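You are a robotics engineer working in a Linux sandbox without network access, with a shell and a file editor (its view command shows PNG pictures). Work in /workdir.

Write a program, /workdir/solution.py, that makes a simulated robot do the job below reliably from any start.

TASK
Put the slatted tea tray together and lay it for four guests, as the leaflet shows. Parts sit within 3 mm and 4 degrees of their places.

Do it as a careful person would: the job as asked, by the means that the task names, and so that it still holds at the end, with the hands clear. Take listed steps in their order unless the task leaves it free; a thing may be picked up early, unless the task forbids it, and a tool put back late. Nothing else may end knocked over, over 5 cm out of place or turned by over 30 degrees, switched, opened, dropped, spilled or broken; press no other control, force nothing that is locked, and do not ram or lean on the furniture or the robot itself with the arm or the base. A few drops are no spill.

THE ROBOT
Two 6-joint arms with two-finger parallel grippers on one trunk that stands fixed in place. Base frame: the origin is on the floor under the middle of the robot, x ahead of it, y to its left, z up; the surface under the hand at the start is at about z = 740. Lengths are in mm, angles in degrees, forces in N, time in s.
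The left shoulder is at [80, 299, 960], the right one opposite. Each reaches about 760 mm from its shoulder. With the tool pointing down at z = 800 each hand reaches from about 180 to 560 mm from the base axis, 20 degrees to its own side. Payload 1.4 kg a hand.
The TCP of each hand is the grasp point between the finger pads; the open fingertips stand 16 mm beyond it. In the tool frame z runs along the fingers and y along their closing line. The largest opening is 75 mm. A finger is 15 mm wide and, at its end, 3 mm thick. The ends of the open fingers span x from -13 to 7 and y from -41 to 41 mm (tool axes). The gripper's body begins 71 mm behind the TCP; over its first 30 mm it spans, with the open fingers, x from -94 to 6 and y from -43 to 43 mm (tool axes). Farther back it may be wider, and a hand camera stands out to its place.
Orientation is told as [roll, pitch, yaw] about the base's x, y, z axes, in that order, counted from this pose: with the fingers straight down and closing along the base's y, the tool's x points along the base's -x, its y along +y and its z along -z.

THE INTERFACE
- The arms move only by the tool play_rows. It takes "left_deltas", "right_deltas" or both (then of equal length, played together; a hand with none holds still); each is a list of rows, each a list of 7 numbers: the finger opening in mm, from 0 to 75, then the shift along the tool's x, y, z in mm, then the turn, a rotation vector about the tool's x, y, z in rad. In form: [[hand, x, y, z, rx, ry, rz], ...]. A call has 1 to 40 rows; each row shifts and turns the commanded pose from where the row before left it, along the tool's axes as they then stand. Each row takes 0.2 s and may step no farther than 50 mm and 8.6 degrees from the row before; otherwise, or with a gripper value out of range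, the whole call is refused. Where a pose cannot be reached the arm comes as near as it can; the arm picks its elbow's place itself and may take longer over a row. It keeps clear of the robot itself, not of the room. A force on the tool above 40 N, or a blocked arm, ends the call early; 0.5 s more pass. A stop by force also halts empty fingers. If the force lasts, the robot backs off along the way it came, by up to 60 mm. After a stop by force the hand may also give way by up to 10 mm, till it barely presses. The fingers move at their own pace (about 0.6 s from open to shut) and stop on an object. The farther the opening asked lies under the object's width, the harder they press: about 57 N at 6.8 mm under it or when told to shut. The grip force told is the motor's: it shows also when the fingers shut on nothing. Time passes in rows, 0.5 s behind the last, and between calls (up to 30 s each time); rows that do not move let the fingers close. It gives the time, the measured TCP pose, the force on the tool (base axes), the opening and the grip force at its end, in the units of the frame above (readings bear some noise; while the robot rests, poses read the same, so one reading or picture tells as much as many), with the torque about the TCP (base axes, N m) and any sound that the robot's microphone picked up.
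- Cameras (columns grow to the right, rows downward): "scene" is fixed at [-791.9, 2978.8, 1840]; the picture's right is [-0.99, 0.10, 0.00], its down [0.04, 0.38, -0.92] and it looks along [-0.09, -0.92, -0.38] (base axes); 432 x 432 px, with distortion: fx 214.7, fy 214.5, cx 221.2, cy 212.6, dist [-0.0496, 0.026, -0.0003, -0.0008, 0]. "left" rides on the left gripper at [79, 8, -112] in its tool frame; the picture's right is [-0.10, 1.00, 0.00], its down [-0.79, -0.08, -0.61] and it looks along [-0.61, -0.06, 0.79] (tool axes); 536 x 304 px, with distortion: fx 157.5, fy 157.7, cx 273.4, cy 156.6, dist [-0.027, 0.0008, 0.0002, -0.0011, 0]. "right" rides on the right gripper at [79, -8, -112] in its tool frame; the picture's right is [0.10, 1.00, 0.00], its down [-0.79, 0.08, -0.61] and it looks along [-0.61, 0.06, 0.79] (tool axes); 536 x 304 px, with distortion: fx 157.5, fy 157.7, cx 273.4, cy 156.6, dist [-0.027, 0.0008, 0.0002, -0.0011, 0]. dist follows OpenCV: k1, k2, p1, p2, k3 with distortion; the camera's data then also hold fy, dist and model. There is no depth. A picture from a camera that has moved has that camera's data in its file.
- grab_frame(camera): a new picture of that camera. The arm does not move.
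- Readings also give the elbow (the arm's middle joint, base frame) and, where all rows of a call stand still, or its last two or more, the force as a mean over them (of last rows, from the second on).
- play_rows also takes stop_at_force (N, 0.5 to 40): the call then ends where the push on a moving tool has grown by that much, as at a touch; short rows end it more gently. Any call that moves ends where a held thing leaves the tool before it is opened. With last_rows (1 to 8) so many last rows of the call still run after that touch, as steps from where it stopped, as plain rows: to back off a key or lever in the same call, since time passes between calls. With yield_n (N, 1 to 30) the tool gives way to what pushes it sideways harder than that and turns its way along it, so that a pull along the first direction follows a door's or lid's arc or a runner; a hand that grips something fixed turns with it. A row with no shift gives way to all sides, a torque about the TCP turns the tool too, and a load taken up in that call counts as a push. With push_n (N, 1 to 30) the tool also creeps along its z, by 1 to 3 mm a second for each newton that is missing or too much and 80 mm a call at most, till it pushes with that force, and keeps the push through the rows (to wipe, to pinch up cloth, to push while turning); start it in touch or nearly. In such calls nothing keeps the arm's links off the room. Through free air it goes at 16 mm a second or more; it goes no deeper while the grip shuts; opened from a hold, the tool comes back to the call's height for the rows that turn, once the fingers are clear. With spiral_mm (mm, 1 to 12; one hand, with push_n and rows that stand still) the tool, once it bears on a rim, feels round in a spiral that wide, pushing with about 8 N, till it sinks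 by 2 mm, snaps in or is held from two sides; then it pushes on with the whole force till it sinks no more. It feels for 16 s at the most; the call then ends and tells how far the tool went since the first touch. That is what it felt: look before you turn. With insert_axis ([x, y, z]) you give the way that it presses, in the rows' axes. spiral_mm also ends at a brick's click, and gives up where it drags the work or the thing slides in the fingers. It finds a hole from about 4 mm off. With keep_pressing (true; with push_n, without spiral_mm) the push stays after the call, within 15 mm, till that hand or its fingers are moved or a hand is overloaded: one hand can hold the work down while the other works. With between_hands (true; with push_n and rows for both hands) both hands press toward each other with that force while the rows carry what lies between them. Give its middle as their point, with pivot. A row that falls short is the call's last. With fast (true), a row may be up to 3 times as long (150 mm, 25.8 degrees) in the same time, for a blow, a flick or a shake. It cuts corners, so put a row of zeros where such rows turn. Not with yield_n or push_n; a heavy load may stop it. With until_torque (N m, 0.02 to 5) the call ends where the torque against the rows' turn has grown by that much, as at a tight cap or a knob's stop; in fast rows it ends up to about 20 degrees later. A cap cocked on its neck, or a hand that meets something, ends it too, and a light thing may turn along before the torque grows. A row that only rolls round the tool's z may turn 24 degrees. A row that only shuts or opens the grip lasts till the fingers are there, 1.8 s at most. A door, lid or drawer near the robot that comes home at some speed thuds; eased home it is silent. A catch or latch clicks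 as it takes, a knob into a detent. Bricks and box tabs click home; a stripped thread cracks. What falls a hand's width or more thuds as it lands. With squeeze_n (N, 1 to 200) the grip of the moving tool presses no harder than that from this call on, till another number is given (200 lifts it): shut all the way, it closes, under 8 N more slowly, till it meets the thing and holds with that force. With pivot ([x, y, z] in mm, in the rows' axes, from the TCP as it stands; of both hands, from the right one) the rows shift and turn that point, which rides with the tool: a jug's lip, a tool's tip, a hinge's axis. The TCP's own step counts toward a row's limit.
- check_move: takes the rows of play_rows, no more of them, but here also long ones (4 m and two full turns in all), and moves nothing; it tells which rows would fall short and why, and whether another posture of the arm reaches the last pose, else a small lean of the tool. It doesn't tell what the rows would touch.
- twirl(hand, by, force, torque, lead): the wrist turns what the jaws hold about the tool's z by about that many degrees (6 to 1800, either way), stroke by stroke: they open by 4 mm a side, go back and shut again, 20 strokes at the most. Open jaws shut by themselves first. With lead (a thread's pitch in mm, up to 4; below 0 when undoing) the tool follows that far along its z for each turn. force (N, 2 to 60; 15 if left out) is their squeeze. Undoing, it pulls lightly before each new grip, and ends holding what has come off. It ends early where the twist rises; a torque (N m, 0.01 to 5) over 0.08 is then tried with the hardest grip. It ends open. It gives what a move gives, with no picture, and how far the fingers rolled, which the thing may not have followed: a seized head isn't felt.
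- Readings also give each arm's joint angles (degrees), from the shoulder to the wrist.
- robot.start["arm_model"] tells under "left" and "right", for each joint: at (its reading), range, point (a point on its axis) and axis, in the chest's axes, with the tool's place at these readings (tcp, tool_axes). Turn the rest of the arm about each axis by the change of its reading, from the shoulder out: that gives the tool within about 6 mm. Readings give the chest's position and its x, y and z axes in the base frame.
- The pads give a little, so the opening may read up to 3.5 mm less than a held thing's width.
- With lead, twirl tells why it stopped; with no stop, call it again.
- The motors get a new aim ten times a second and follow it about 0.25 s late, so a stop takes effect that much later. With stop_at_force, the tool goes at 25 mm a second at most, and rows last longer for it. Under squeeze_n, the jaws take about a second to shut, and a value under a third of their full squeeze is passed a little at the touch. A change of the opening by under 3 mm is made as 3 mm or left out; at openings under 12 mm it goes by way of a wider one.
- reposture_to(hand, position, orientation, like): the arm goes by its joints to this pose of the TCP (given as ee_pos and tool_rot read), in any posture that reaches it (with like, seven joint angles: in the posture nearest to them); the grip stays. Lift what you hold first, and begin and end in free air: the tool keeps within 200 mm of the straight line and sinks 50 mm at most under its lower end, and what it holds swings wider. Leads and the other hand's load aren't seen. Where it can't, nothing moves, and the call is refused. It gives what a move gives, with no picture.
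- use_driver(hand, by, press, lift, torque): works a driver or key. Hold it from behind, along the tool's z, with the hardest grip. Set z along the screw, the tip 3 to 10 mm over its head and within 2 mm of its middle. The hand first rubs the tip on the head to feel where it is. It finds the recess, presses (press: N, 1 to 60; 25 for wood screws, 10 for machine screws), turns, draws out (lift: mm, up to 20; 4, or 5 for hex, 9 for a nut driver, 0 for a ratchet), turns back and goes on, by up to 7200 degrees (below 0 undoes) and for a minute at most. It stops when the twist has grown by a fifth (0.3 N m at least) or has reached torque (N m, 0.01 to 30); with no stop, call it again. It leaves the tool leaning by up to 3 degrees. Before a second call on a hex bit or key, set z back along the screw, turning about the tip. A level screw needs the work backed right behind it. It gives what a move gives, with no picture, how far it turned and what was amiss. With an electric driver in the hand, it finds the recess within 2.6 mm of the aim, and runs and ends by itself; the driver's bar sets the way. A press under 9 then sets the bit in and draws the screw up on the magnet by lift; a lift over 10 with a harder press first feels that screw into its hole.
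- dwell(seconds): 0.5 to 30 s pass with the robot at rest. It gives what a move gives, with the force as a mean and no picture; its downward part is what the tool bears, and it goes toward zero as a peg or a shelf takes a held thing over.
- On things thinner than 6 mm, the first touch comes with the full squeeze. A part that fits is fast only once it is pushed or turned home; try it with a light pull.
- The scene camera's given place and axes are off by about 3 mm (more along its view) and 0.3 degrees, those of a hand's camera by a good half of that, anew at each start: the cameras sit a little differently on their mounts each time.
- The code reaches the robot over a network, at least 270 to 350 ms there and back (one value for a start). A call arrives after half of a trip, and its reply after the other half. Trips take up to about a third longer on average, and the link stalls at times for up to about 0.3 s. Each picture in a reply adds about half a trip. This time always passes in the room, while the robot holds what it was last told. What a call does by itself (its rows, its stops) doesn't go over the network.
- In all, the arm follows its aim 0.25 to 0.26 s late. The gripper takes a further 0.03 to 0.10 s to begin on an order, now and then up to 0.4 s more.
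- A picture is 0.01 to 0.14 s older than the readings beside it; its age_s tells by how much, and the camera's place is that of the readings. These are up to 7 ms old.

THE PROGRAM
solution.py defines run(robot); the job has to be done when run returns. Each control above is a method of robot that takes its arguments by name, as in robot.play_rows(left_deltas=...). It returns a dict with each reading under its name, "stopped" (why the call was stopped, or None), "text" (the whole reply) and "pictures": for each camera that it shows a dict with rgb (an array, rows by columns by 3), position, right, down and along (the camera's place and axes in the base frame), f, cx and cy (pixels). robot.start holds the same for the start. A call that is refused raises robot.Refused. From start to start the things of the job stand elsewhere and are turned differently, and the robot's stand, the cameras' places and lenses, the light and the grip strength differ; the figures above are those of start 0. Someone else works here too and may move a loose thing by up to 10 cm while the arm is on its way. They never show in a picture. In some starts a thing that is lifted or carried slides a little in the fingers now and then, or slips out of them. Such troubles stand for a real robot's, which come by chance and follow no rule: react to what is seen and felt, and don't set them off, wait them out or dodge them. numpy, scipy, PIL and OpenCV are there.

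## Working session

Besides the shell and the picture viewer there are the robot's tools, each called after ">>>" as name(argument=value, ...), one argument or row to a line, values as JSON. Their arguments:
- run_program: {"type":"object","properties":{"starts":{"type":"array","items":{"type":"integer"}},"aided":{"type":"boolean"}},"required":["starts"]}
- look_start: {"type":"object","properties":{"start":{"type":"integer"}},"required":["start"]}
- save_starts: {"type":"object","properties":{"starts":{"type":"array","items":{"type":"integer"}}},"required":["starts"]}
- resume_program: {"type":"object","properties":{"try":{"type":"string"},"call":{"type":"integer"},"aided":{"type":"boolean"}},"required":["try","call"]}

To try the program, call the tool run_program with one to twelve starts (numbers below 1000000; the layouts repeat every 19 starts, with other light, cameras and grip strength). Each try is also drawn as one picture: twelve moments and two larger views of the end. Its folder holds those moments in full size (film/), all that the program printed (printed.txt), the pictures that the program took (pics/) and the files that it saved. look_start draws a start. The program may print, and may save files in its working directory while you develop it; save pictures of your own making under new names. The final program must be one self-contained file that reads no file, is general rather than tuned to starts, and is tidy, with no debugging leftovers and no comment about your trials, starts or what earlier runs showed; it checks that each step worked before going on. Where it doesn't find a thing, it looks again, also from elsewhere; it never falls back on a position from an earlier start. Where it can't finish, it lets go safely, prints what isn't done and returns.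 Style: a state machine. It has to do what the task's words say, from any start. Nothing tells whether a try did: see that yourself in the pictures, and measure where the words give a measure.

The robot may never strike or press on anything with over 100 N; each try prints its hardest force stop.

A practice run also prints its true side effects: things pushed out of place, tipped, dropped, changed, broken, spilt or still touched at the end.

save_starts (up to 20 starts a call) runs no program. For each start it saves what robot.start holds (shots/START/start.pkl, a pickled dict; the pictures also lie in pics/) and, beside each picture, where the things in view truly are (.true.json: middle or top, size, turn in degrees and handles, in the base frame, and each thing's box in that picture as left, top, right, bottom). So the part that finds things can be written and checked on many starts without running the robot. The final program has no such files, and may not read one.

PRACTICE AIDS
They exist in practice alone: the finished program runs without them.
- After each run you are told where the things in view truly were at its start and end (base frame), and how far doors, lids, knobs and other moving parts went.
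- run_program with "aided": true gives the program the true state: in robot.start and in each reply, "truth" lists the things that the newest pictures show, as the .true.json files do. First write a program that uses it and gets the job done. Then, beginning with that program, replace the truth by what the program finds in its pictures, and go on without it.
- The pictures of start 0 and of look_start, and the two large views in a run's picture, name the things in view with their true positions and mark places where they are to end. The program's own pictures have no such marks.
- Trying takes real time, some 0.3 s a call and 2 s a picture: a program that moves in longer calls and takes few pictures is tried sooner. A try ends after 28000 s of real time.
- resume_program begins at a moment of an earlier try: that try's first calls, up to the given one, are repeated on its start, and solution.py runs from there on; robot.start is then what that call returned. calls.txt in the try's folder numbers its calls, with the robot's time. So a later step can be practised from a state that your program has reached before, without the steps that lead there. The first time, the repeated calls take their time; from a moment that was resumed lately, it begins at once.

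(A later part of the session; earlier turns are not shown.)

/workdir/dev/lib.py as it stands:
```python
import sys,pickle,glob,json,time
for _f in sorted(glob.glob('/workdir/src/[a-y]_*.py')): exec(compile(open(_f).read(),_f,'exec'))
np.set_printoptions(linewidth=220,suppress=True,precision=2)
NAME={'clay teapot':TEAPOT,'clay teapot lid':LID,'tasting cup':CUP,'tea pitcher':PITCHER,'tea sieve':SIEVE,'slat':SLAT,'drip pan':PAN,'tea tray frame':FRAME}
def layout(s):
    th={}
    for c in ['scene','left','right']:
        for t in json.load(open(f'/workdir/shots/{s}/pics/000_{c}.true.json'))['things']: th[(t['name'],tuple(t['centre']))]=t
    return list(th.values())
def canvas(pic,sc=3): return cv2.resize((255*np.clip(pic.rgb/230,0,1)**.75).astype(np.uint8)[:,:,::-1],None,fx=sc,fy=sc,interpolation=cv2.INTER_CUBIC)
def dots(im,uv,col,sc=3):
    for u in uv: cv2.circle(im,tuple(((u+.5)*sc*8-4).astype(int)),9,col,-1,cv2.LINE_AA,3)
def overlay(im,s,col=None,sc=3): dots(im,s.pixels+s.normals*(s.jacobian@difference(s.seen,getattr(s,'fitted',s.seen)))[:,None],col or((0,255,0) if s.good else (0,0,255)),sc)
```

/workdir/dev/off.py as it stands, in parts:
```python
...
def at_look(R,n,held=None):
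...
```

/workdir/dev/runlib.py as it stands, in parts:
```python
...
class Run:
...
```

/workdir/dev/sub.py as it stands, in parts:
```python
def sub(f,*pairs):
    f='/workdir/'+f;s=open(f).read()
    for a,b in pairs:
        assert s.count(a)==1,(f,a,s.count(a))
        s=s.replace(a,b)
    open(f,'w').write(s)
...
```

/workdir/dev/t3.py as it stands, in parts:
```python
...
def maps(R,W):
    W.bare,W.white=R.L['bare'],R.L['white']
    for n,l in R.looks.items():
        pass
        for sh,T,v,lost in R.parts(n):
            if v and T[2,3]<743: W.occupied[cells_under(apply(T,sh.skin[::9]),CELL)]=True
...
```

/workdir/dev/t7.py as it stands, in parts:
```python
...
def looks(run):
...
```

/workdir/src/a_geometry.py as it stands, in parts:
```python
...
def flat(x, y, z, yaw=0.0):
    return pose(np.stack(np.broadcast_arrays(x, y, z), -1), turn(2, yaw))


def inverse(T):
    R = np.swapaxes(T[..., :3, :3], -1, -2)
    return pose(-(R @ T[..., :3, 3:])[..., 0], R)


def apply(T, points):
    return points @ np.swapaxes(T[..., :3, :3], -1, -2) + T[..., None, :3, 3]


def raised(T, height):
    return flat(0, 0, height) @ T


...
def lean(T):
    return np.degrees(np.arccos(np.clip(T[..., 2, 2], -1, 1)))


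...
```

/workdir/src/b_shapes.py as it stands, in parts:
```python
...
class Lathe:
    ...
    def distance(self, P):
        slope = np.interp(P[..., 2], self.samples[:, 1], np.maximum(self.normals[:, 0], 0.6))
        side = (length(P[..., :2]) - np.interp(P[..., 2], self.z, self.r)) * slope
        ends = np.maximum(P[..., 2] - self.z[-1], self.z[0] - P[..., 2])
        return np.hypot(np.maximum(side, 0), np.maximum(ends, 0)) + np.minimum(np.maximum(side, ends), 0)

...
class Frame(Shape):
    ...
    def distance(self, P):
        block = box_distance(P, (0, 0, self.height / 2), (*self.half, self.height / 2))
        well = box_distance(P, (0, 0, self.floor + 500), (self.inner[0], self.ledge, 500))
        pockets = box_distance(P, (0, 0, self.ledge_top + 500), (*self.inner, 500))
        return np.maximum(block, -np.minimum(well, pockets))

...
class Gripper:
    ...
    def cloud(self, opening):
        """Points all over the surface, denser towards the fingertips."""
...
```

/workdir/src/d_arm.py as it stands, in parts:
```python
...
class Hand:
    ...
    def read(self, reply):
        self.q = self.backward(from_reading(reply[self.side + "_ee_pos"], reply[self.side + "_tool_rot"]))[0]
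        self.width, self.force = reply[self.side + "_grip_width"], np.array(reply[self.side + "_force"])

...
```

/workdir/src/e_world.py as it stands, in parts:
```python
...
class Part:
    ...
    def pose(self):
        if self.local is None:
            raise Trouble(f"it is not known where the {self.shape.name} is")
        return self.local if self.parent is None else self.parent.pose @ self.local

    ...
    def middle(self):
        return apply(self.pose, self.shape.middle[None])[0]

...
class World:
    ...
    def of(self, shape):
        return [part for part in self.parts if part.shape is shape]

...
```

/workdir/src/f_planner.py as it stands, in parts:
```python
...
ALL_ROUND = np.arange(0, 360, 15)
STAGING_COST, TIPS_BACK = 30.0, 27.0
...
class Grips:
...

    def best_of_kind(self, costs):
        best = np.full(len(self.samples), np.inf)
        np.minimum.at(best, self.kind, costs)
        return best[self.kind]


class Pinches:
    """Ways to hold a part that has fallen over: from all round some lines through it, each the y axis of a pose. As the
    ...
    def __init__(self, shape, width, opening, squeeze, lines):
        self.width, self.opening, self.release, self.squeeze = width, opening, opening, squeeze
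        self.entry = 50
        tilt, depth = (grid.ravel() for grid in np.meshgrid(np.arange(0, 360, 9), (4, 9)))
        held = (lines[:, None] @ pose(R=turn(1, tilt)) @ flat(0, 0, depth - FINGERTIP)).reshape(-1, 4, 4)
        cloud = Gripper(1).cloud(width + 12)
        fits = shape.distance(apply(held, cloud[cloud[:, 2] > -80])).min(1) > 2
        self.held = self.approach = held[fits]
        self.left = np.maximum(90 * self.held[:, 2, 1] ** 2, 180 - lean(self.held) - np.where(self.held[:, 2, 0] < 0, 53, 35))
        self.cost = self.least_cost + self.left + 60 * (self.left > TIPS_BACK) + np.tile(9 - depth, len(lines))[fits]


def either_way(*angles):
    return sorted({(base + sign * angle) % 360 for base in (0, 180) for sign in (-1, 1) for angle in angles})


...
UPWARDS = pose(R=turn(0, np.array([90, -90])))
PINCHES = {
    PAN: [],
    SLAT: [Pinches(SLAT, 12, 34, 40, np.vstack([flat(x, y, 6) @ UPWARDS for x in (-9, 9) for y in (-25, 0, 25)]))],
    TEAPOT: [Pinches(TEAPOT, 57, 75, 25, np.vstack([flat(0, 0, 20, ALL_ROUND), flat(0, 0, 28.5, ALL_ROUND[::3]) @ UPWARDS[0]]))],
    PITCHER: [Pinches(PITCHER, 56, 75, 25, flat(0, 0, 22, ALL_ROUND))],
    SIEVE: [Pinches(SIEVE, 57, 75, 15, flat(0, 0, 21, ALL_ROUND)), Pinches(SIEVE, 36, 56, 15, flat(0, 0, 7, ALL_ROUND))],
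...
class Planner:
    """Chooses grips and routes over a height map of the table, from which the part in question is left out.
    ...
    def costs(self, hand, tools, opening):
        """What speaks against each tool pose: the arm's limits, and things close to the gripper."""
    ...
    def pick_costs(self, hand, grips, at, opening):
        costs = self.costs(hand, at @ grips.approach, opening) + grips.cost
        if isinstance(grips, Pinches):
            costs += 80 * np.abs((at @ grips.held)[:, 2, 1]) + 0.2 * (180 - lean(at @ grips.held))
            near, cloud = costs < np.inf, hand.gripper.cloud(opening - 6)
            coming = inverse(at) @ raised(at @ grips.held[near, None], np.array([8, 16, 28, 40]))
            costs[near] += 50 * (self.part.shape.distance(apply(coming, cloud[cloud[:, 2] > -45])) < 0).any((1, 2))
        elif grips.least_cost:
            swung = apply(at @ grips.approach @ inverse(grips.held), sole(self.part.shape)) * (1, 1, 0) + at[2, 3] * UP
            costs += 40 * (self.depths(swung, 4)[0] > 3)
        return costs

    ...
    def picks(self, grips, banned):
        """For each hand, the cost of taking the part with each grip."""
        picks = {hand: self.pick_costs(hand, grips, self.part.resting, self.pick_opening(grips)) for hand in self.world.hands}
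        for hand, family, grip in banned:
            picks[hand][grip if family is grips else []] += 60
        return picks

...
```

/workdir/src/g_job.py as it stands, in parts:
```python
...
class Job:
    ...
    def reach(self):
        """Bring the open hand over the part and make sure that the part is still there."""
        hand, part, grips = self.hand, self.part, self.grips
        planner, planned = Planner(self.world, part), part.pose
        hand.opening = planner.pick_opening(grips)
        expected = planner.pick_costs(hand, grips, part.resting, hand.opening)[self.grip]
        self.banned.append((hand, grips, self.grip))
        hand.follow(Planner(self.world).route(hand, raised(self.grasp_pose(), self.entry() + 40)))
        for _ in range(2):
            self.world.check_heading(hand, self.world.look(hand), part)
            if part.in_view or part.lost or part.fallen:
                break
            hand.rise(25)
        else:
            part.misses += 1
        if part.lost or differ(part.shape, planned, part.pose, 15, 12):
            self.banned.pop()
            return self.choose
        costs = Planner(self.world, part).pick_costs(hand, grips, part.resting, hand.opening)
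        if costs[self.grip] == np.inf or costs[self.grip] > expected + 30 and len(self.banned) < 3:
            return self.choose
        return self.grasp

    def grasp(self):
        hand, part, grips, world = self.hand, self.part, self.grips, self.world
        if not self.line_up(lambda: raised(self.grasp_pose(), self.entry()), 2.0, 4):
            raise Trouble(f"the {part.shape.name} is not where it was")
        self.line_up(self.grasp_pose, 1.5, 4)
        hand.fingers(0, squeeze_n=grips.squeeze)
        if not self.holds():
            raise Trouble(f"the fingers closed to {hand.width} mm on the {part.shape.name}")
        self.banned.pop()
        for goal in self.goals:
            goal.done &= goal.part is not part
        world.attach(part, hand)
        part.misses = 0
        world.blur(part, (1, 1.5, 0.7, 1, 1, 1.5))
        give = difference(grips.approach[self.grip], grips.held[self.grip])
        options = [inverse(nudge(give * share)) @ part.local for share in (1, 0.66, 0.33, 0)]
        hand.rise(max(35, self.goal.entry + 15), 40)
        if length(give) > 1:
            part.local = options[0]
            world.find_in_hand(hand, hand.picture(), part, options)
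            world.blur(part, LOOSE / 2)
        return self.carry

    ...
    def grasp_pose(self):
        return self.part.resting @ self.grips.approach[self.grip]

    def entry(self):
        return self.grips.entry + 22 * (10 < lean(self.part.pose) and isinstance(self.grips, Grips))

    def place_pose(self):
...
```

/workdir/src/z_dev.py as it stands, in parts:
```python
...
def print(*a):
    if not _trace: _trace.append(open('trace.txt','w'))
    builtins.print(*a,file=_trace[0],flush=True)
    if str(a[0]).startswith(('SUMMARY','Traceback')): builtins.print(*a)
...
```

View /workdir/v/b.png

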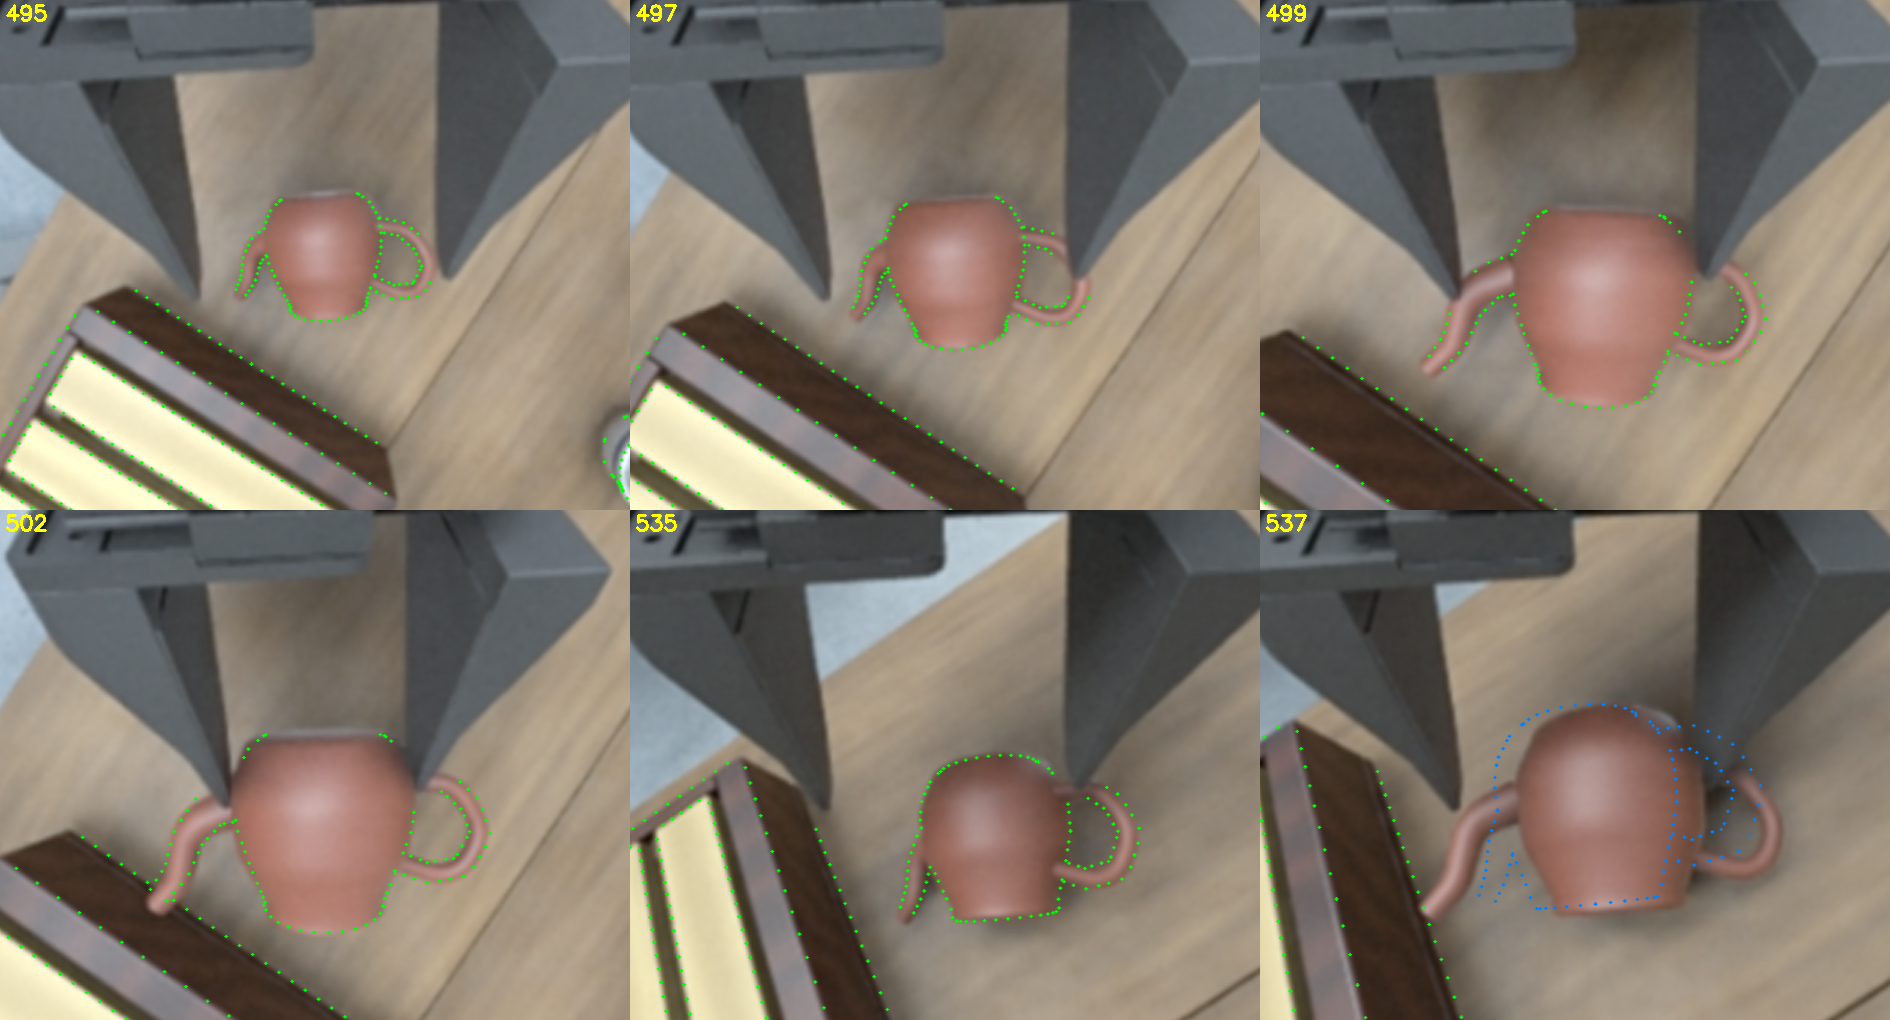

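```bash
cd /workdir && sed -n '/^class Teapot/,/^class /p' src/b_shapes.py; sed -n '/^class Round/,/^class /p;/^class Turned/,/^class /p' src/b_shapes.py; grep -n "^class \|^[A-Z_, ]* = " src/b_shapes.py; cat dev/plan.py | head -40; cat dev/fall2.py | head -60
```

```text
class Teapot(Shape):
    name, half, height, waist, period, contrast = "teapot", (59, 29), 57, 27, 360, CLAY
    body = Lathe((17, 0), (24, 6), (27.7, 13), (28.8, 20), (28, 30), (23.7, 43), (19.8, 53), (19.5, 57))
    spout = resample([(25.8, 0, 22), (36, 0, 25), (43.1, 0, 33.9), (47.3, 0, 45.4), (54.2, 0, 54.6)], 3.5)
    handle = resample([(-22.7, 0, 42.8), (-34, 0, 47.5), (-46, 0, 45.7), (-52, 0, 35), (-48.5, 0, 25), (-40.2, 0, 17.6),
                       (-27.5, 0, 15)], 3.5)
    bars = ((spout, np.linspace(6.5, 3.2, len(spout[0]))), (handle, np.full(len(handle[0]), 3.2)))
    mouth, rests = loop(17.9, 56.4, 28), (0, 72, 94, 110, 180)

    def distance(self, P):
        d = self.body.distance(P)
        for (points, _), thickness in self.bars:
            d = np.minimum(d, (length(P[..., None, :] - points[::2]) - thickness[::2]).min(-1))
        return d

    def outline(self, eye, up):
        bars = [tube(curve, thickness, eye, side, CLAY) for curve, thickness in self.bars for side in (-1, 1)]
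        border = self.flanks(np.vstack([self.body.outline(eye, CLAY), outer_edge(self.mouth, 1.3, eye, CLAY), *bars]), eye)
        return np.vstack([border, tube(self.mouth, 1.3, eye, -1, (0.7, 0, 0))]) if self.opens_to(eye) else border


class Pitcher(Shape):
5:POINT, TANGENT, OUTWARD, CONTRAST = slice(0, 3), slice(3, 6), slice(6, 9), slice(9, 12)
6:YELLOW, SHADED_YELLOW, DARK_RED, STEEL = (0.4, 0.7, -0.7), (-0.3, 1.3, -1.15), (-0.3, -0.9, 0.7), (-0.6, 0.0, 0.9)
7:CLAY, PALE, GREEN, BRIGHT, DARK = (1.1, -1.5, 0.1), (0.0, 0.3, 0.5), (-1.0, 0.7, 0.3), (0.25, 0.25, 0.25), (-0.3, -0.3, -0.3)
8:COLOUR = {YELLOW: "yellow", DARK_RED: "red", STEEL: "grey", CLAY: "red", GREEN: "green", DARK: "grey"}
60:class Lathe:
90:class Shape:
118:        E = outer_edge(curve, thickness, eye, self.contrast)
131:class Frame(Shape):
155:class Pan(Shape):
168:class Slat(Shape):
180:        E = np.vstack([line(at - along, at + along, outward, self.contrast, 5.5) for at, along, outward in sides if along.any()])
187:class Teapot(Shape):
208:class Pitcher(Shape):
222:class Sieve(Shape):
235:class Lid(Shape):
253:class Cup(Shape):
269:SHAPES = FRAME, PAN, SLAT, TEAPOT, PITCHER, SIEVE, LID, CUP = (
273:class Gripper:
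307:        E = np.vstack([line(a, b, outward, DARK, 3.0) for a, b, outward in GRIPPER_EDGES])
315:GRIPPER_EDGES = (
# plan all layouts offline from the truth
from lib import *
class Fake:
    def __init__(s,st): s.start=st
def setup(s):
    st=pickle.load(open(f'shots/{s}/start.pkl','rb'));H=[Hand(Fake(st),k) for k in('left','right')];W=World(H)
    for t in layout(s):
        if t['name'] in NAME:
            p=[p for p in W.of(NAME[t['name']]) if p.local is None]
            if p: p[0].local=flat(*t['centre'][:2],740,t['yaw']);W.occupied[cells_under(apply(p[0].pose,p[0].shape.skin),CELL)]=True
    F=apply(inverse(W.frame.pose),W.cells);W.bare[18:]=1;S=np.vstack([apply(inverse(W.frame.pose)@p.pose,p.shape.skin) for p in W.known()]);y0=max(275,S[np.abs(S[:,0])<230][:,1].max()+20);m=(F[...,1]>y0)&(np.abs(F[...,0])<210);W.bare[m]=0;W.white[m]=1
    return W
if __name__=='__main__':
  for s in [int(a) for a in sys.argv[1:]] or range(19):
    W=setup(s);goals=leaflet_steps(W);taken=[];out=[];t0=time.time()
    for g in goals:
        parts=[p for p in W.of(g.shape) if p not in taken and not p.lost]
        if not parts or g.base.lost: out.append(g.name+':?');continue
        txt=g.name.replace(' ','')[:6]+':'
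        for hop in range(3):
            tg=g.pose;plans={p:Planner(W,p).plan(tg) for p in parts};p=min(plans,key=lambda p:plans[p][0]);c,h,gr,k,spot=plans[p];spot=None if spot is tg else spot
            if c==np.inf: txt+=f'NONE{p.pose[:2,3]}';break
            G=gr.held[k];A=gr.approach[k];f=GRIPS[g.shape].index(gr);txt+=f"{h.side[0]}{'/abc'[f] if f else ''}{np.sign(-G[:3,0][2])*(180-lean(G)):.0f}"+(f"({c:.0f})" if c>15 else '')
            try:
                h.follow=None;h.opening=gr.opening;h.q=Planner(W).route(h,raised(p.pose@A,gr.entry+40))[-1];h.q=h.joints_for(raised(p.pose@A,35))[0];h.opening=gr.width
                p.parent,p.local=h,inverse(G);P=Planner(W,p);T=g.pose if spot is None else spot;S=P.turn_for(h,T,gr.release);way=P.route(h,raised(T@S@G,g.entry+18));h.q=way[-1];top=h.pose_at(way)[:,2,3].max()-740
                if top>200: txt+=f'^{top:.0f}'
            except Trouble as e: txt+='ROUTE'+('c' if p.parent else 'r');T=g.pose if spot is None else spot;S=np.eye(4)
            p.parent,p.local=None,T@S
            if spot is None: break
            txt+='>';parts=[p]
        p.parent,p.local=g.base,g.place;taken.append(p);out.extend([txt] if '(' in txt or 'N' in txt or 'R' in txt else [])
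    print(s,f'{time.time()-t0:.0f}s',*out)
from t3 import *
import re
SH=dict(drip=PAN,slat=SLAT,pitcher=PITCHER,teapot=TEAPOT,sieve=SIEVE,lid=LID,cup=CUP)
def cases(run):
    out=[];shape=None;cur=None
    for l in open(f'/workdir/runs/{run}/trace.txt'):
        m=re.match(r'\s*(\d+)s (\w+) ?(\w*)',l);k=re.match(r'\s*(\d+) [lr] see',l)
        if m:
            if m[2]=='reach': shape=SH[m[3]]
            cur=[] if m[2]=='search' and prev in('recover','set_aside') else None;prev=m[2]
        elif k and cur is not None:
            cur.append(int(k[1]))
            if len(cur)==5: out.append((shape,cur));cur=None
    return out
def one(R,ns,shape,top=2):
    W,h,pic=at_look(R,ns[-1]);maps(R,W)
    lost=[p for p in W.of(shape) if p.local is not None and p.lost]
    if not lost: return
    tr={tuple(t['centre']):t for n in ns for t in R.looks[n]['truth'] or [] if NAME.get(t['name']) is shape}
    F=[t for n in ns for t in R.looks[n]['truth'] or [] if t['name']=='tea tray frame'];off=W.frame.pose[:3,3]*(1,1,0)-np.array(F[0]['centre'])*(1,1,0) if F else 0
    tr=[t for t in tr.values() if all(p.lost or length(p.middle-off-t['centre'])>22 for p in W.of(shape))]
    pics=[R.pic(n) for n in ns]
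    for p,n in zip(pics,ns): p.camera=R.looks[n]['cam']
    t0=time.time();E=Evidence(W,shape,pics);C=E.clues()
    fits=sorted([(*E.refined(g),r) for r in(True,False) for g in (E.rough_poses(C,r) if len(C) else [])],key=lambda o:-o[0])
    if shape.period==360 and fits: fits=sorted(fits+[(*E.refined(g),False) for g in fits[0][1]@flat(0,0,0,np.arange(0,360,20))],key=lambda o:-o[0])
    txt='';shown=[]
    for a,T,r in fits:
        if len(shown)<top and all(differ(shape,T,U,12,25) for U in shown): shown.append(T);txt+=f' | {a:.2f}{"r" if r else "f"} s{E.scores(T)/5:.2f} L{lean(T):.0f}'+(f' {(apply(T,shape.middle[None])[0]-off).round()}' if len(shown)==1 else '')
    print(R.dir[18:],ns[0],shape.name,[(list(map(int,t['centre'])),t['tilt']) for t in tr],txt,f'{time.time()-t0:.0f}s',flush=True)
if __name__=='__main__':
    for run in sys.argv[1:]:
        R=Run(run)
        for shape,ns in cases(run): one(R,ns,shape)
```

```bash
cd /workdir && awk '/^ *[0-9]+s/{t=$1+0} t>=880' runs/033_start204/trace.txt | grep -E "^ *[0-9]+s (reach|give|recover|choose|finish)|^[a-zN]" | cut -c1-200 | head -60; grep -l "fam 8" runs/0[23]*/trace.txt | while read f; do n=$(grep -c "reach teapot .* fam 8" $f); [ $n -gt 0 ] && echo $f $n $(grep -o "undone.*" $f | cut -c1-60); done
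```

```text
   946s reach teapot left fam 8 at [352.6 602.4 775.5] lean 104 tilt 32 to None
  1012s reach teapot left fam 8 at [384.2 603.7 772.2] lean 94 tilt 41 to None
  1087s reach teapot left fam 8 at [401.3 597.  771.6] lean 94 tilt 41 to None
  1151s reach teapot left fam 8 at [382.7 650.4 772.3] lean 94 tilt 18 to None
  1215s reach teapot left fam 8 at [406.1 655.1 772.4] lean 94 tilt 38 to None
  1272s give_up 
  1272s finish 
Not done: teapot, sieve, lid, cup 1, cup 2, cup 3, cup 4
runs/025_start5/trace.txt 3 undone ['teapot', 'sieve', 'lid', 'cup 1', 'cup 2', 'cup 3',
runs/033_start204/trace.txt 8 undone ['teapot', 'sieve', 'lid', 'cup 1', 'cup 2', 'cup 3',
```

```bash
cd /workdir && for f in runs/0*/trace.txt; do python3 - "$f" <<'E'
import sys,re
f=sys.argv[1];T=open(f).read()
m=[(a,int(b)) for a,b in re.findall(r'reach (teapot|pitcher|cup|sieve|lid|slat) ?\d? \w+ fam \d+ at \[.*?\] lean (\d+)',T) if int(b)>45]
if m:
    from collections import Counter
    print(f[5:-10],dict(Counter(a for a,b in m)),'drops' if 'DROP' in T else 'REAL',(re.findall(r'undone (.{0,30})',T) or ['?'])[-1])
E
done
```

```text
024_start3 {'slat': 1} REAL ['slat 1', 'slat 2', 'slat 3',
025_start11 {'lid': 1} drops []
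025_start14 {'cup': 8} drops []
025_start3 {'cup': 1} drops []
025_start4 {'pitcher': 6} drops []
025_start5 {'teapot': 3} drops ['teapot', 'sieve', 'lid', 'cu
026_start10 {'lid': 1} drops ['pitcher']
026_start15 {'pitcher': 3} drops []
026_start18 {'cup': 1} drops []
026_start6 {'sieve': 1, 'cup': 1} drops []
026_start9 {'pitcher': 1} drops []
028_start113 {'cup': 7} REAL ['cup 4']
032_start174 {'cup': 1} REAL []
033_start204 {'teapot': 8} REAL ['teapot', 'sieve', 'lid', 'cu
```

```bash
cd /workdir && cat dev/slips.py; python3 dev/slips.py 2>&1 | tail -60; sed -n 273,339p src/b_shapes.py
```

```text
import sys,re,glob,pickle,os
for d in sys.argv[1:]:
  for f in sorted(glob.glob(f'/workdir/runs/{d}*/trace.txt')):
    L=open(f).read().split('\n');goal=state=''
    for i,l in enumerate(L):
        m=re.match(r'\s*(\d+)s (\w+) ?(.*)',l)
        if m:
            state=m[2]
            if state=='reach': goal=re.sub(r' at \[.*?\]','',m[3]).split(' to ')[0];t=m[1]
        if 'TEXT' in l and 'left the tool' in l or 'has left the fingers' in l:
            nxt=[re.search(r'T\[.*',x) for x in L[i:i+6] if ' see ' in x][:1]
            print(f.split('/')[-2],t,goal,state,l.split()[1],re.findall(r'row \d+',l),nxt and nxt[0] and nxt[0][0])
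class Gripper:
    """A gripper in its tool frame; the right one mirrors the left. A section is (z, least x, most x, least y, most y)."""
    contrast = DARK

    def __init__(self, sign):
        self.sign = sign

    def solids(self, opening):
        """Both fingers, the near rack, the body, the far rack, the wrist and the camera, as corners of runs of sections."""
        h = opening / 2
        finger = np.array([(16, -5, 6.5, h, h + 3), (-10, -23, 6.5, h, h + 7.7), (-40, -45, 6.5, h, h + 20.5),
                           (-48, -94, 6.5, h, h + 25), (-70, -94, 6.5, h, h + 25)])
        solids = [finger, finger * (1, 1, 1, -1, -1), [(-62, -12, 5, h - 35, h), (-75, -12, 5, h - 35, h)],
                  [(-71, -94, 4, -37, 43), (-92, -94, 4, -37, 43), (-135, -76, -12, -32, 32)],
                  [(-62, -94, -76, -h, 35 - h), (-75, -94, -76, -h, 35 - h)],
                  [(-135, -80, -8, -36, 36), (-215, -105, 5, -50, 50)],
                  [(-100, 64, 86, -8, 24), (-118, 64, 96, -8, 24), (-145, -10, 80, -16, 24)]]
        return [np.array([[(x0, y0, z), (x1, y0, z), (x1, y1, z), (x0, y1, z)] for z, x0, x1, y0, y1 in solid])
                * (1, self.sign, 1) for solid in solids]

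    def cloud(self, opening):
        """Points all over the surface, denser towards the fingertips."""
        points = []
        for solid in self.solids(opening):
            for a, b in zip(solid, solid[1:]):
                step = 5 if a[0, 2] > 0 else 12 if a[0, 2] > -50 else 22
                for share in np.linspace(0, 1, int(abs(a[0, 2] - b[0, 2]) / step) + 2):
                    ring = a + (b - a) * share
                    points += [np.linspace(p, q, int(length(p - q) / step) + 1, endpoint=False)
                               for p, q in zip(ring, np.roll(ring, -1, 0))]
        return np.unique(np.vstack(points).round(1), axis=0)

    def outline(self, eye, up):
        """What the hand's own camera sees of the wide open gripper."""
        E = np.vstack([line(a, b, outward, DARK, 3.0) for a, b, outward in GRIPPER_EDGES])
        E[:, 1:9:3] *= self.sign
        return E

    def distance(self, P):
        return np.full(P.shape[:-1], np.inf)


GRIPPER_EDGES = (
    ((6.2, -40.8, 14.8), (6.2, -44.7, -7.2), (0, -1, 0)), ((6.2, -46.0, -12.2), (6.2, -62.1, -50.7), (0, -1, 0)),
    ((6.2, 40.9, 14.8), (6.2, 44.8, -7.2), (0, 1, 0)), ((6.2, 46.1, -12.2), (6.2, 60.2, -46.2), (0, 1, 0)),
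    ((6.2, -39.4, 16.3), (6.2, -37.8, 16.3), (0, 0, 1)), ((6.2, 39.8, 16.3), (6.2, 38.2, 16.3), (0, 0, 1)),
    ((-6.8, -36.5, 10.3), (-42.8, -37.1, -39.2), (0, 1, 0)), ((-8.8, 36.9, 6.8), (-32.8, 37.5, -29.2), (0, -1, 0)),
    ((2.2, -63.6, -60.7), (-28.8, -63.4, -60.7), (0, -1, 0)), ((2.2, 62.2, -69.2), (-22.8, 62.1, -69.2), (0, 1, 0)),
    ((6.2, 61.4, -51.2), (6.2, 61.4, -66.2), (0, 1, 0)), ((5.2, 2.3, -65.2), (5.2, 2.6, -71.2), (0, -1, 0)),
    ((5.2, 6.2, -62.2), (5.2, 24.2, -62.1), (0, 0, 1)), ((3.2, -17.8, -71.9), (3.2, 0.2, -71.9), (0, 0, 1)))


def hidden(shape, points, eye, margin):
    """Which points the shape hides from the eye, or nearly so; all are in the shape's own axes."""
    way = eye - points
    way[np.abs(way) < 1e-6] = 1e-6
    low, high = np.r_[-np.array(shape.half), 0] - 2, np.r_[shape.half, shape.height] + 2
    a, b = (low - points) / way, (high - points) / way
    first = np.maximum(np.minimum(a, b).max(1), 3 / length(way))
    last = np.minimum(np.maximum(a, b).min(1), 1)
    hit = np.flatnonzero(first < last)
    share = first[hit, None] + (last - first)[hit, None] * np.linspace(0, 1, 16) ** 1.5
    allowed = np.minimum(margin, 0.15 * share * length(way)[hit, None] - 1.2)
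    result = np.zeros(len(points), bool)
    result[hit] = (shape.distance(points[hit, None] + way[hit, None] * share[..., None]) < allowed).any(1)
    return result
```

```bash
cd /workdir/dev && cat > pinch.py <<'E'
import sys
from off import *
from t3 import maps
def report(W,p,fams,top=3):
    P=Planner(W,p)
    for i,g in enumerate(fams):
        for h,c in P.picks(g,()).items():
            for k in np.argsort(c)[:top]:
                if c[k]<np.inf:
                    T=p.pose@g.held[k];print(f'   fam{i} {h.side[0]} cost {c[k]:.0f} own {g.cost[k]:.0f} left {g.left[k]:.0f} tilt {180-lean(T):.0f} line {T[2,1]:.2f} xz {T[2,0]:.2f}')
if __name__=='__main__':
    R=Run('033_start204')
    fams=PINCHES[TEAPOT]+[Pinches(TEAPOT,40,56,30,flat(0,0,54,ALL_ROUND))]
    print([len(g.held) for g in fams])
    for n in [n for n,l in R.looks.items() if l['state']=='reach' and n>490]:
        W,h,pic=at_look(R,n);maps(R,W);p,=W.of(TEAPOT)
        print(n,p.middle.round(),'axis',p.pose[:3,2].round(2),'spout',p.pose[:3,0].round(2),'lean',lean(p.pose).round())
        report(W,p,fams,2)
E
python3 pinch.py
```

```text
[1650, 674]
495 [352. 572. 770.] axis [ 0.62 -0.78 -0.11] spout [-0.74 -0.53 -0.42] lean 96.0
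   fam0 l cost 285 own 210 left 100 tilt 39 line 0.08 xz 0.62
   fam0 l cost 289 own 215 left 100 tilt 39 line 0.08 xz 0.62
   fam1 l cost 279 own 143 left 28 tilt 25 line -0.34 xz 0.26
530 [361. 572. 770.] axis [ 0.9  -0.42 -0.13] spout [-0.43 -0.8  -0.42] lean 97.0
   fam0 l cost 271 own 183 left 73 tilt 22 line 0.34 xz 0.17
   fam0 l cost 275 own 210 left 100 tilt 38 line 0.09 xz 0.61
565 [387. 547. 769.] axis [ 0.72 -0.59 -0.37] spout [-0.69 -0.67 -0.29] lean 111.0
   fam0 l cost 281 own 210 left 100 tilt 26 line 0.20 xz 0.38
   fam0 l cost 286 own 215 left 100 tilt 26 line 0.20 xz 0.38
603 [370. 581. 768.] axis [ 0.64 -0.68 -0.35] spout [-0.77 -0.57 -0.29] lean 111.0
   fam0 l cost 287 own 210 left 100 tilt 26 line 0.19 xz 0.40
   fam0 l cost 294 own 215 left 100 tilt 26 line 0.19 xz 0.40
638 [405. 584. 770.] axis [ 0.71 -0.69 -0.11] spout [-0.67 -0.62 -0.42] lean 96.0
   fam0 l cost 285 own 215 left 100 tilt 39 line 0.09 xz 0.62
   fam0 l cost 289 own 210 left 100 tilt 39 line 0.09 xz 0.62
   fam1 l cost 193 own 74 left 19 tilt 25 line -0.09 xz 0.41
679 [423. 578. 769.] axis [ 0.75 -0.65 -0.11] spout [-0.63 -0.65 -0.42] lean 97.0
   fam0 l cost 281 own 215 left 100 tilt 39 line 0.09 xz 0.62
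   fam0 l cost 286 own 210 left 100 tilt 39 line 0.09 xz 0.62
711 [368. 676. 770.] axis [-0.5   0.85 -0.12] spout [ 0.86  0.51 -0.01] lean 97.0
   fam0 l cost 214 own 200 left 90 tilt 19 line -0.12 xz -0.30
   fam0 l cost 214 own 200 left 90 tilt 19 line -0.12 xz -0.30
   fam1 l cost 172 own 74 left 19 tilt 39 line -0.49 xz 0.38
   fam1 l cost 180 own 69 left 19 tilt 39 line -0.49 xz 0.38
749 [416. 683. 770.] axis [ 0.28  0.96 -0.11] spout [ 0.84 -0.29 -0.45] lean 96.0
   fam0 l cost 218 own 200 left 90 tilt 46 line -0.11 xz -0.71
   fam0 l cost 218 own 200 left 90 tilt 46 line -0.11 xz -0.71
   fam1 l cost 286 own 161 left 46 tilt 48 line -0.74 xz 0.00
   fam1 l cost 289 own 170 left 55 tilt 49 line -0.74 xz -0.10
```

```bash
cd /workdir && cp -r src /tmp/src_before_neck && cat build.py && cat > /tmp/e.py <<'E'
import sys;sys.path.insert(0,'/workdir/dev')
from sub import *
sub('src/f_planner.py',
('''    def best_of_kind(self, costs):''','''    def start(self, tool, leaning):
        """Where the hand begins its way down to a tool pose."""
        return raised(tool, self.entry + 22 * (leaning > 10))

    def best_of_kind(self, costs):'''),
('''        self.cost = self.least_cost + self.left + 60 * (self.left > TIPS_BACK) + np.tile(9 - depth, len(lines))[fits]
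''','''        self.cost = self.least_cost + self.left + 60 * (self.left > TIPS_BACK) + np.tile(9 - depth, len(lines))[fits]

    def start(self, tool, leaning=90):
        """The hand comes in along its fingers, which then sweep no more room than they take up in the end."""
        return tool @ flat(0, 0, -self.entry)
'''),
('''            near, cloud = costs < np.inf, hand.gripper.cloud(opening - 6)
            coming = inverse(at) @ raised(at @ grips.held[near, None], np.array([8, 16, 28, 40]))
            costs[near] += 50 * (self.part.shape.distance(apply(coming, cloud[cloud[:, 2] > -45])) < 0).any((1, 2))
''','''            near = costs < np.inf
            costs[near] += self.costs(hand, grips.start(at @ grips.held[near]), opening) / 2
'''),
('''    TEAPOT: [Pinches(TEAPOT, 57, 75, 25, np.vstack([flat(0, 0, 20, ALL_ROUND), flat(0, 0, 28.5, ALL_ROUND[::3]) @ UPWARDS[0]]))],''',
'''    TEAPOT: [Pinches(TEAPOT, 40, 56, 30, flat(0, 0, 53, ALL_ROUND)),
             Pinches(TEAPOT, 57, 75, 25, np.vstack([flat(0, 0, 20, ALL_ROUND), flat(0, 0, 28.5, ALL_ROUND[::3]) @ UPWARDS[0]]))],'''),
)
sub('src/g_job.py',
('raised(self.grasp_pose(), self.entry() + 40)','raised(self.start_pose(), 40)'),
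('lambda: raised(self.grasp_pose(), self.entry()), 2.0, 4','self.start_pose, 2.0, 4'),
('''    def entry(self):
        return self.grips.entry + 22 * (10 < lean(self.part.pose) and isinstance(self.grips, Grips))
''','''    def start_pose(self):
        return self.grips.start(self.grasp_pose(), lean(self.part.pose))
'''))
E
python3 /tmp/e.py && python3 build.py && cd dev && sed -i 's/fams=PINCHES\[TEAPOT\]+.*/fams=PINCHES[TEAPOT]/' pinch.py && python3 pinch.py; cat ../src/d_arm.py
```

```text
import glob,sys
files=sorted(glob.glob('/workdir/src/[a-y]_*.py'))+([] if 'final' in sys.argv else ['/workdir/src/z_dev.py'])+(['/workdir/src/zz_drop.txt'] if 'drop' in sys.argv else [])
open('/workdir/solution.py','w').write('\n'.join(open(f).read().rstrip()+'\n' for f in files))
[594, 1650]
495 [352. 572. 770.] axis [ 0.62 -0.78 -0.11] spout [-0.74 -0.53 -0.42] lean 96.0
530 [361. 572. 770.] axis [ 0.9  -0.42 -0.13] spout [-0.43 -0.8  -0.42] lean 97.0
   fam1 l cost 225 own 210 left 100 tilt 38 line 0.09 xz 0.61
   fam1 l cost 230 own 215 left 100 tilt 38 line 0.09 xz 0.61
565 [387. 547. 769.] axis [ 0.72 -0.59 -0.37] spout [-0.69 -0.67 -0.29] lean 111.0
   fam1 l cost 234 own 210 left 100 tilt 26 line 0.20 xz 0.38
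   fam1 l cost 239 own 215 left 100 tilt 26 line 0.20 xz 0.38
603 [370. 581. 768.] axis [ 0.64 -0.68 -0.35] spout [-0.77 -0.57 -0.29] lean 111.0
   fam1 l cost 270 own 206 left 91 tilt 44 line -0.69 xz 0.08
638 [405. 584. 770.] axis [ 0.71 -0.69 -0.11] spout [-0.67 -0.62 -0.42] lean 96.0
   fam1 l cost 258 own 215 left 100 tilt 39 line 0.09 xz 0.62
   fam1 l cost 260 own 210 left 100 tilt 39 line 0.09 xz 0.62
679 [423. 578. 769.] axis [ 0.75 -0.65 -0.11] spout [-0.63 -0.65 -0.42] lean 97.0
   fam1 l cost 239 own 215 left 100 tilt 39 line 0.09 xz 0.62
   fam1 l cost 241 own 210 left 100 tilt 39 line 0.09 xz 0.62
711 [368. 676. 770.] axis [-0.5   0.85 -0.12] spout [ 0.86  0.51 -0.01] lean 97.0
   fam1 l cost 214 own 200 left 90 tilt 19 line -0.12 xz -0.30
   fam1 l cost 214 own 200 left 90 tilt 19 line -0.12 xz -0.30
749 [416. 683. 770.] axis [ 0.28  0.96 -0.11] spout [ 0.84 -0.29 -0.45] lean 96.0
   fam0 l cost 239 own 161 left 46 tilt 48 line -0.74 xz 0.00
   fam0 l cost 239 own 170 left 55 tilt 49 line -0.74 xz -0.10
   fam1 l cost 207 own 156 left 46 tilt 33 line -0.55 xz -0.03
   fam1 l cost 212 own 161 left 46 tilt 33 line -0.55 xz -0.03

# -------------------------------------------------------------------------------------------------------------- arms

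UPPER_ARM, FOREARM, WRIST, ELBOW_BEND = 264.0, 252.24, 74.2, 13.72
TOOL, DOWN = np.array([44.0, 0.0, 166.1]), np.diag([-1.0, 1.0, -1.0])
LOWEST, HIGHEST = np.array([-148, -88, 2, -88, 2, -118.0]), np.array([173, 118, 175, 88, 178, 118.0])
WIDE_OPEN, STRAIGHTEST = 75.0, 37.0
FRICTION = np.array([0.25, 0.75, 0.4, 0.35, 0.35, 0.4])

# Spread of an arm's errors: joint offsets, sag, slack in the gears, the tool's offset, and what wanders with the posture.
ARM_ERRORS = np.r_[[1.2] * 6, [0.4] * 3, [0.15] * 6, [5] * 3, [3] * 3, [1.5] * 3, [0.4] * 3]
OFFSET, WANDER = slice(15, 21), slice(21, 27)


class Trouble(Exception):
    """A step did not go as planned."""


def from_reading(position, angles):
    return pose(position, Rotation.from_euler("xyz", angles, degrees=True).as_matrix() @ DOWN)


def within_limits(q):
    return np.clip(q, LOWEST + 2, HIGHEST - 2)


class Hand:
    """One arm. Its pose is where the tool truly is, as far as the pictures have told."""

    def __init__(self, robot, side):
        self.robot, self.side, self.sign = robot, side, 1 if side == "left" else -1
        self.shoulder = np.array([60.0, 300.0 * self.sign, 960.0])
        self.gripper, self.wood = Gripper(self.sign), WOOD
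        self.errors, self.slack, self.travelled = np.zeros(len(ARM_ERRORS)), np.zeros(6), 0.0
        self.bias, self.friction, self.held_up = np.zeros(6), FRICTION.copy(), False
        self.read(robot.start)
        self.aim, self.command, self.opening = self.forward(self.q), self.q, WIDE_OPEN
        shot = robot.start["pictures"][side]
        axes = Rotation.from_matrix(np.c_[shot["right"], shot["down"], shot["along"]]).as_matrix()
        self.mount = inverse(self.forward(self.q)) @ pose(shot["position"], axes)
        self.mount_doubt = np.diag([2.0, 2.0, 2.0, 0.1, 0.1, 0.1]) ** 2

    # ---- kinematics

    def forward(self, q):
        q, s = np.moveaxis(np.asarray(q, float), -1, 0), self.sign
        a, b = np.radians(q[1]), np.radians(q[1] + q[2] - ELBOW_BEND)
        swing = turn(2, -s * q[0])
        pitch = swing @ turn(1, q[1] + q[2] + q[3] - 180)
        R = pitch @ turn(0, s * (q[4] - 90)) @ turn(2, s * q[5]) @ DOWN
        out, up = 20 + UPPER_ARM * np.sin(a) + FOREARM * np.sin(b), UPPER_ARM * np.cos(a) + FOREARM * np.cos(b)
        wrist = self.shoulder + swing[..., 0] * out[..., None] + UP * up[..., None] - WRIST * pitch[..., 2]
        return pose(wrist + R @ TOOL, R)

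    def backward(self, T):
        """Joint angles for a pose, or for the nearest one if it is too far, and their margin to the arm's limits."""
        s, R = self.sign, T[..., :3, :3]
        W = T[..., :3, 3] - R @ TOOL - self.shoulder
        swing = np.degrees(np.arctan2(W[..., 1], W[..., 0]))
        M = turn(2, -swing) @ R @ DOWN
        pitch, roll = np.arctan2(M[..., 0, 2], M[..., 2, 2]), -np.arcsin(np.clip(M[..., 1, 2], -1, 1))
        out, up = length(W[..., :2]) + WRIST * np.sin(pitch) - 20, W[..., 2] + WRIST * np.cos(pitch)
        span = np.hypot(out, up)
        bend = np.arccos(np.clip((span ** 2 - UPPER_ARM ** 2 - FOREARM ** 2) / (2 * UPPER_ARM * FOREARM), -1, 0.985))
        lift = np.arctan2(out, up) - np.arctan2(FOREARM * np.sin(bend), UPPER_ARM + FOREARM * np.cos(bend))
        lift, bend, pitch, roll, spin = np.degrees([lift, bend, pitch, roll, np.arctan2(M[..., 1, 0], M[..., 1, 1])])
        q = np.stack([-s * swing, lift, bend + ELBOW_BEND, pitch + 180 - lift - bend - ELBOW_BEND, 90 + s * roll, s * spin], -1)
        limits = np.minimum(q - LOWEST, HIGHEST - q).min(-1)
        return q, np.minimum(np.minimum(UPPER_ARM + FOREARM - span, limits), (length(W[..., :2]) - 90) / 3)

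    def joint_errors(self, q):
        """How the true joint angles differ from the read ones, per unit of each error."""
        hand = -0.4 * np.sin(np.radians(q[..., 1] + q[..., 2] + q[..., 3] - 180))
        elbow = hand + np.sin(np.radians(q[..., 1] + q[..., 2] - ELBOW_BEND))
        load = np.stack([elbow + 1.5 * np.sin(np.radians(q[..., 1])) - 1.5, elbow - 1, hand], -1)
        table = np.zeros(q.shape + (15,))
        table[..., :6], table[..., 9:] = np.eye(6), np.diag(self.slack)
        table[..., [1, 2, 3], [6, 7, 8]] = load
        return table

    def offset(self):
        return nudge(self.errors[OFFSET] + self.errors[WANDER])

    def pose_at(self, q):
        return self.forward(q + self.joint_errors(q) @ self.errors[:15]) @ self.offset()

    def joints_for(self, T):
        """The readings at which the tool truly has this pose, and the margin to the arm's limits."""
        true, margin = self.backward(T @ inverse(self.offset()))
        q = true - self.joint_errors(true) @ self.errors[:15]
        q = true - self.joint_errors(q) @ self.errors[:15]
        return q, np.minimum(margin, self.backward(self.forward(q))[1])

    def joints_near(self, T):
        """Readings for a pose. A straight elbow reads forces that are not there, so the tool rather leans outward about its tip."""
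        at, tilt = T[..., :3, 3], np.zeros(T.shape[:-2])
        outward = turn(2, np.degrees(np.arctan2(at[..., 1] - self.shoulder[1], at[..., 0] - self.shoulder[0])))

        def leaning(angle):
            return self.joints_for(pose(at, outward @ turn(1, -angle) @ outward.swapaxes(-1, -2) @ T[..., :3, :3]))[0]

        for step in 16 / 2 ** np.arange(9) if leaning(tilt)[..., 2].min() < STRAIGHTEST else ():
            q = leaning(tilt + step)
            tilt = tilt + step * ((q[..., 2] < STRAIGHTEST) & (q[..., 3] > LOWEST[3] + 3))
        return within_limits(leaning(tilt))

    @property
    def pose(self):
        return self.pose_at(self.q)

    @property
    def camera(self):
        return self.pose @ self.mount

    def sensitivity(self):
        """How the tool moves, in its own axes, per unit of each error."""
        here = self.pose
        joints = np.array([difference(here, T) for T in self.pose_at(self.q + 0.01 * np.eye(6))]).T * 100
        return np.hstack([joints @ self.joint_errors(self.q), np.eye(6), np.eye(6)])

    # ---- motion

    def read(self, reply):
        self.q = self.backward(from_reading(reply[self.side + "_ee_pos"], reply[self.side + "_tool_rot"]))[0]
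        self.width, self.force = reply[self.side + "_grip_width"], np.array(reply[self.side + "_force"])

    def passed(self, waypoints):
        """Follow the slack in the gears along the joint angles that the arm went through."""
        for step in np.diff(waypoints, axis=0):
            self.slack = np.clip(self.slack + step / 0.15, -1, 1)
            self.travelled += length(step)

    def anchor(self, q):
        """Make the commanded pose known again by sending the arm, joint by joint, to these readings."""
        q, before = within_limits(q), self.q
        T = self.forward(q)
        position, angles = T[:3, 3].round(1), Rotation.from_matrix(T[:3, :3] @ DOWN).as_euler("xyz", degrees=True).round(1)
        try:
            reply = self.robot.reposture_to(hand=self.side, position=position.tolist(), orientation=angles.tolist(),
                                            like=np.insert(q, 2, 0).tolist())
            self.read(reply)
            arrived = not reply["stopped"] and np.abs(self.q - q).max() < 4
        except self.robot.Refused:
            arrived = False
        self.aim, self.command = (from_reading(position, angles), q) if arrived else (self.forward(self.q), self.q)
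        self.passed([before, self.q])

    def rows(self, commands):
        """Rows that lead through joint commands, rounded as the robot rounds them."""
        for T in self.forward(commands):
            step = difference(self.aim, T)
            for left in range(int(max(length(step[:3]) / 45, length(step[3:]) / 8)) + 1, 0, -1):
                step = difference(self.aim, T) / left
                shift, twist = step[:3].round(1), np.radians(step[3:]).round(3)
                self.aim = self.aim @ nudge(np.r_[shift, np.degrees(twist)])
                yield [float(self.opening), *shift.tolist(), *twist.tolist()]

    def play(self, commands, **options):
        """Play joint commands; a stop loses the commanded pose."""
        rows = list(self.rows(commands))
        self.command = commands[-1]
        for first in range(0, len(rows), 40):
            try:
                reply = self.robot.play_rows(**{self.side + "_deltas": rows[first:first + 40]}, **options)
                self.read(reply)
                stopped = reply["stopped"] or "out of reach" in reply["text"] and "a pose was out of reach"
            except self.robot.Refused as refusal:
                stopped = refusal
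            if not stopped and first + 40 >= len(rows) and length(self.forward(self.q)[:3, 3] - self.aim[:3, 3]) > 32:
                stopped = "it rests far from its aim"
            if stopped:
                self.anchor(self.q)
                raise Trouble(f"the {self.side} arm was stopped: {stopped}")

    def follow(self, waypoints, speed=150.0, learn=True):
        """Go through joint readings, leading each joint by what it lags behind in its direction of travel. A nearly
        straight elbow has to move slowly, or the forearm swings past its aim."""
        way = np.vstack([self.q, within_limits(waypoints)])
        poses = self.forward(way)
        steps = np.array([difference(a, b) for a, b in zip(poses, poses[1:])])
        elbow = np.abs(np.diff(90 / (np.maximum(way[:, 2] - ELBOW_BEND, 5) + 3)))
        spans = np.maximum.reduce([length(steps[:, :3]) / speed, length(steps[:, 3:]) / min(speed / 4, 30), elbow])
        time = np.r_[0, np.cumsum(spans + 1e-6)]
        ticks = np.linspace(0, time[-1], int(time[-1] / 0.2) + 2)
        way = np.stack([np.interp(ticks, time, joint) for joint in way.T], -1)
        commands, direction, mark, lag = [], np.zeros(6), way[0], self.q - self.command
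        for q in way[1:]:
            moving = np.abs(q - mark) > 0.05
            direction, mark = np.where(moving, np.sign(q - mark), direction), np.where(moving, q, mark)
            lag = np.where(direction == 0, lag, self.bias - direction * self.friction)
            commands.append(q - lag)
        self.play(commands + commands[-1:])
        self.passed([*way[:-1], self.q])
        self.held_up = self.forward(self.q)[2, 3] - poses[-1, 2, 3] > 8 and poses[-1, 2, 3] < poses[:, 2, 3].max()
        if learn and not self.held_up:
            surprise = (self.q - way[-1]) * (direction != 0) / max(1, np.abs(self.q - way[-1]).max())
            self.bias = (self.bias + np.where(np.abs(way - way[0]).max(0) > 5, 0.5, 0.4) * surprise).clip(-1.5, 1.5)
            self.friction = (self.friction - 0.2 * surprise * direction).clip(0.4 * FRICTION, 1.8 * FRICTION)

    def shift(self, T, speed=50.0, learn=True):
        """Move the tool straight to a pose near by."""
        here = self.pose
        step = difference(here, T)
        self.follow(self.joints_near(here @ nudge(np.outer((0.25, 0.5, 0.75, 1), step))), speed, learn)

    def rise(self, height, speed=70.0):
        self.shift(raised(self.pose, height), speed)

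    def back_off(self, height):
        """Rise after trouble, and make sure of the commanded pose. A stretched arm is drawn in by its joints."""
        if self.q[2] > 45:
            self.rise(height, 40)
            self.anchor(self.command)
        else:
            inward = unit((self.shoulder - self.pose[:3, 3]) * (1, 1, 0))
            self.anchor(self.joints_near(pose(height * (UP + 0.15 * inward)) @ self.pose))

    def fingers(self, opening, **options):
        self.opening = opening
        self.play([self.command] * 3, **options)

    def picture(self, shot=None):
        """Take a picture; while the fingers are wide open, their outline tells where the camera sits."""
        picture = Picture(shot or self.robot.grab_frame(camera=self.side)["pictures"][self.side], self.wood)
        self.wood = picture.wood
        if self.width > WIDE_OPEN - 0.7 and self.mount_doubt[0, 0] > 0.015:
            guess = inverse(self.mount)
            sighting, = align(picture, [(self.gripper, guess)], self.mount_doubt + np.diag([1, 1, 1, 0, 0, 0]))
            if sighting.agreement > 0.6:
                doubt = np.linalg.inv(sighting.information) + np.diag([0.2, 0.2, 0.2, 0.1, 0.1, 0.1]) ** 2
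                gain = self.mount_doubt @ np.linalg.inv(self.mount_doubt + doubt)
                self.mount = inverse(guess @ nudge(gain @ difference(guess, sighting.fitted)))
                self.mount_doubt -= gain @ self.mount_doubt
        picture.mask(self.gripper, self.width, self.mount)
        return picture
```

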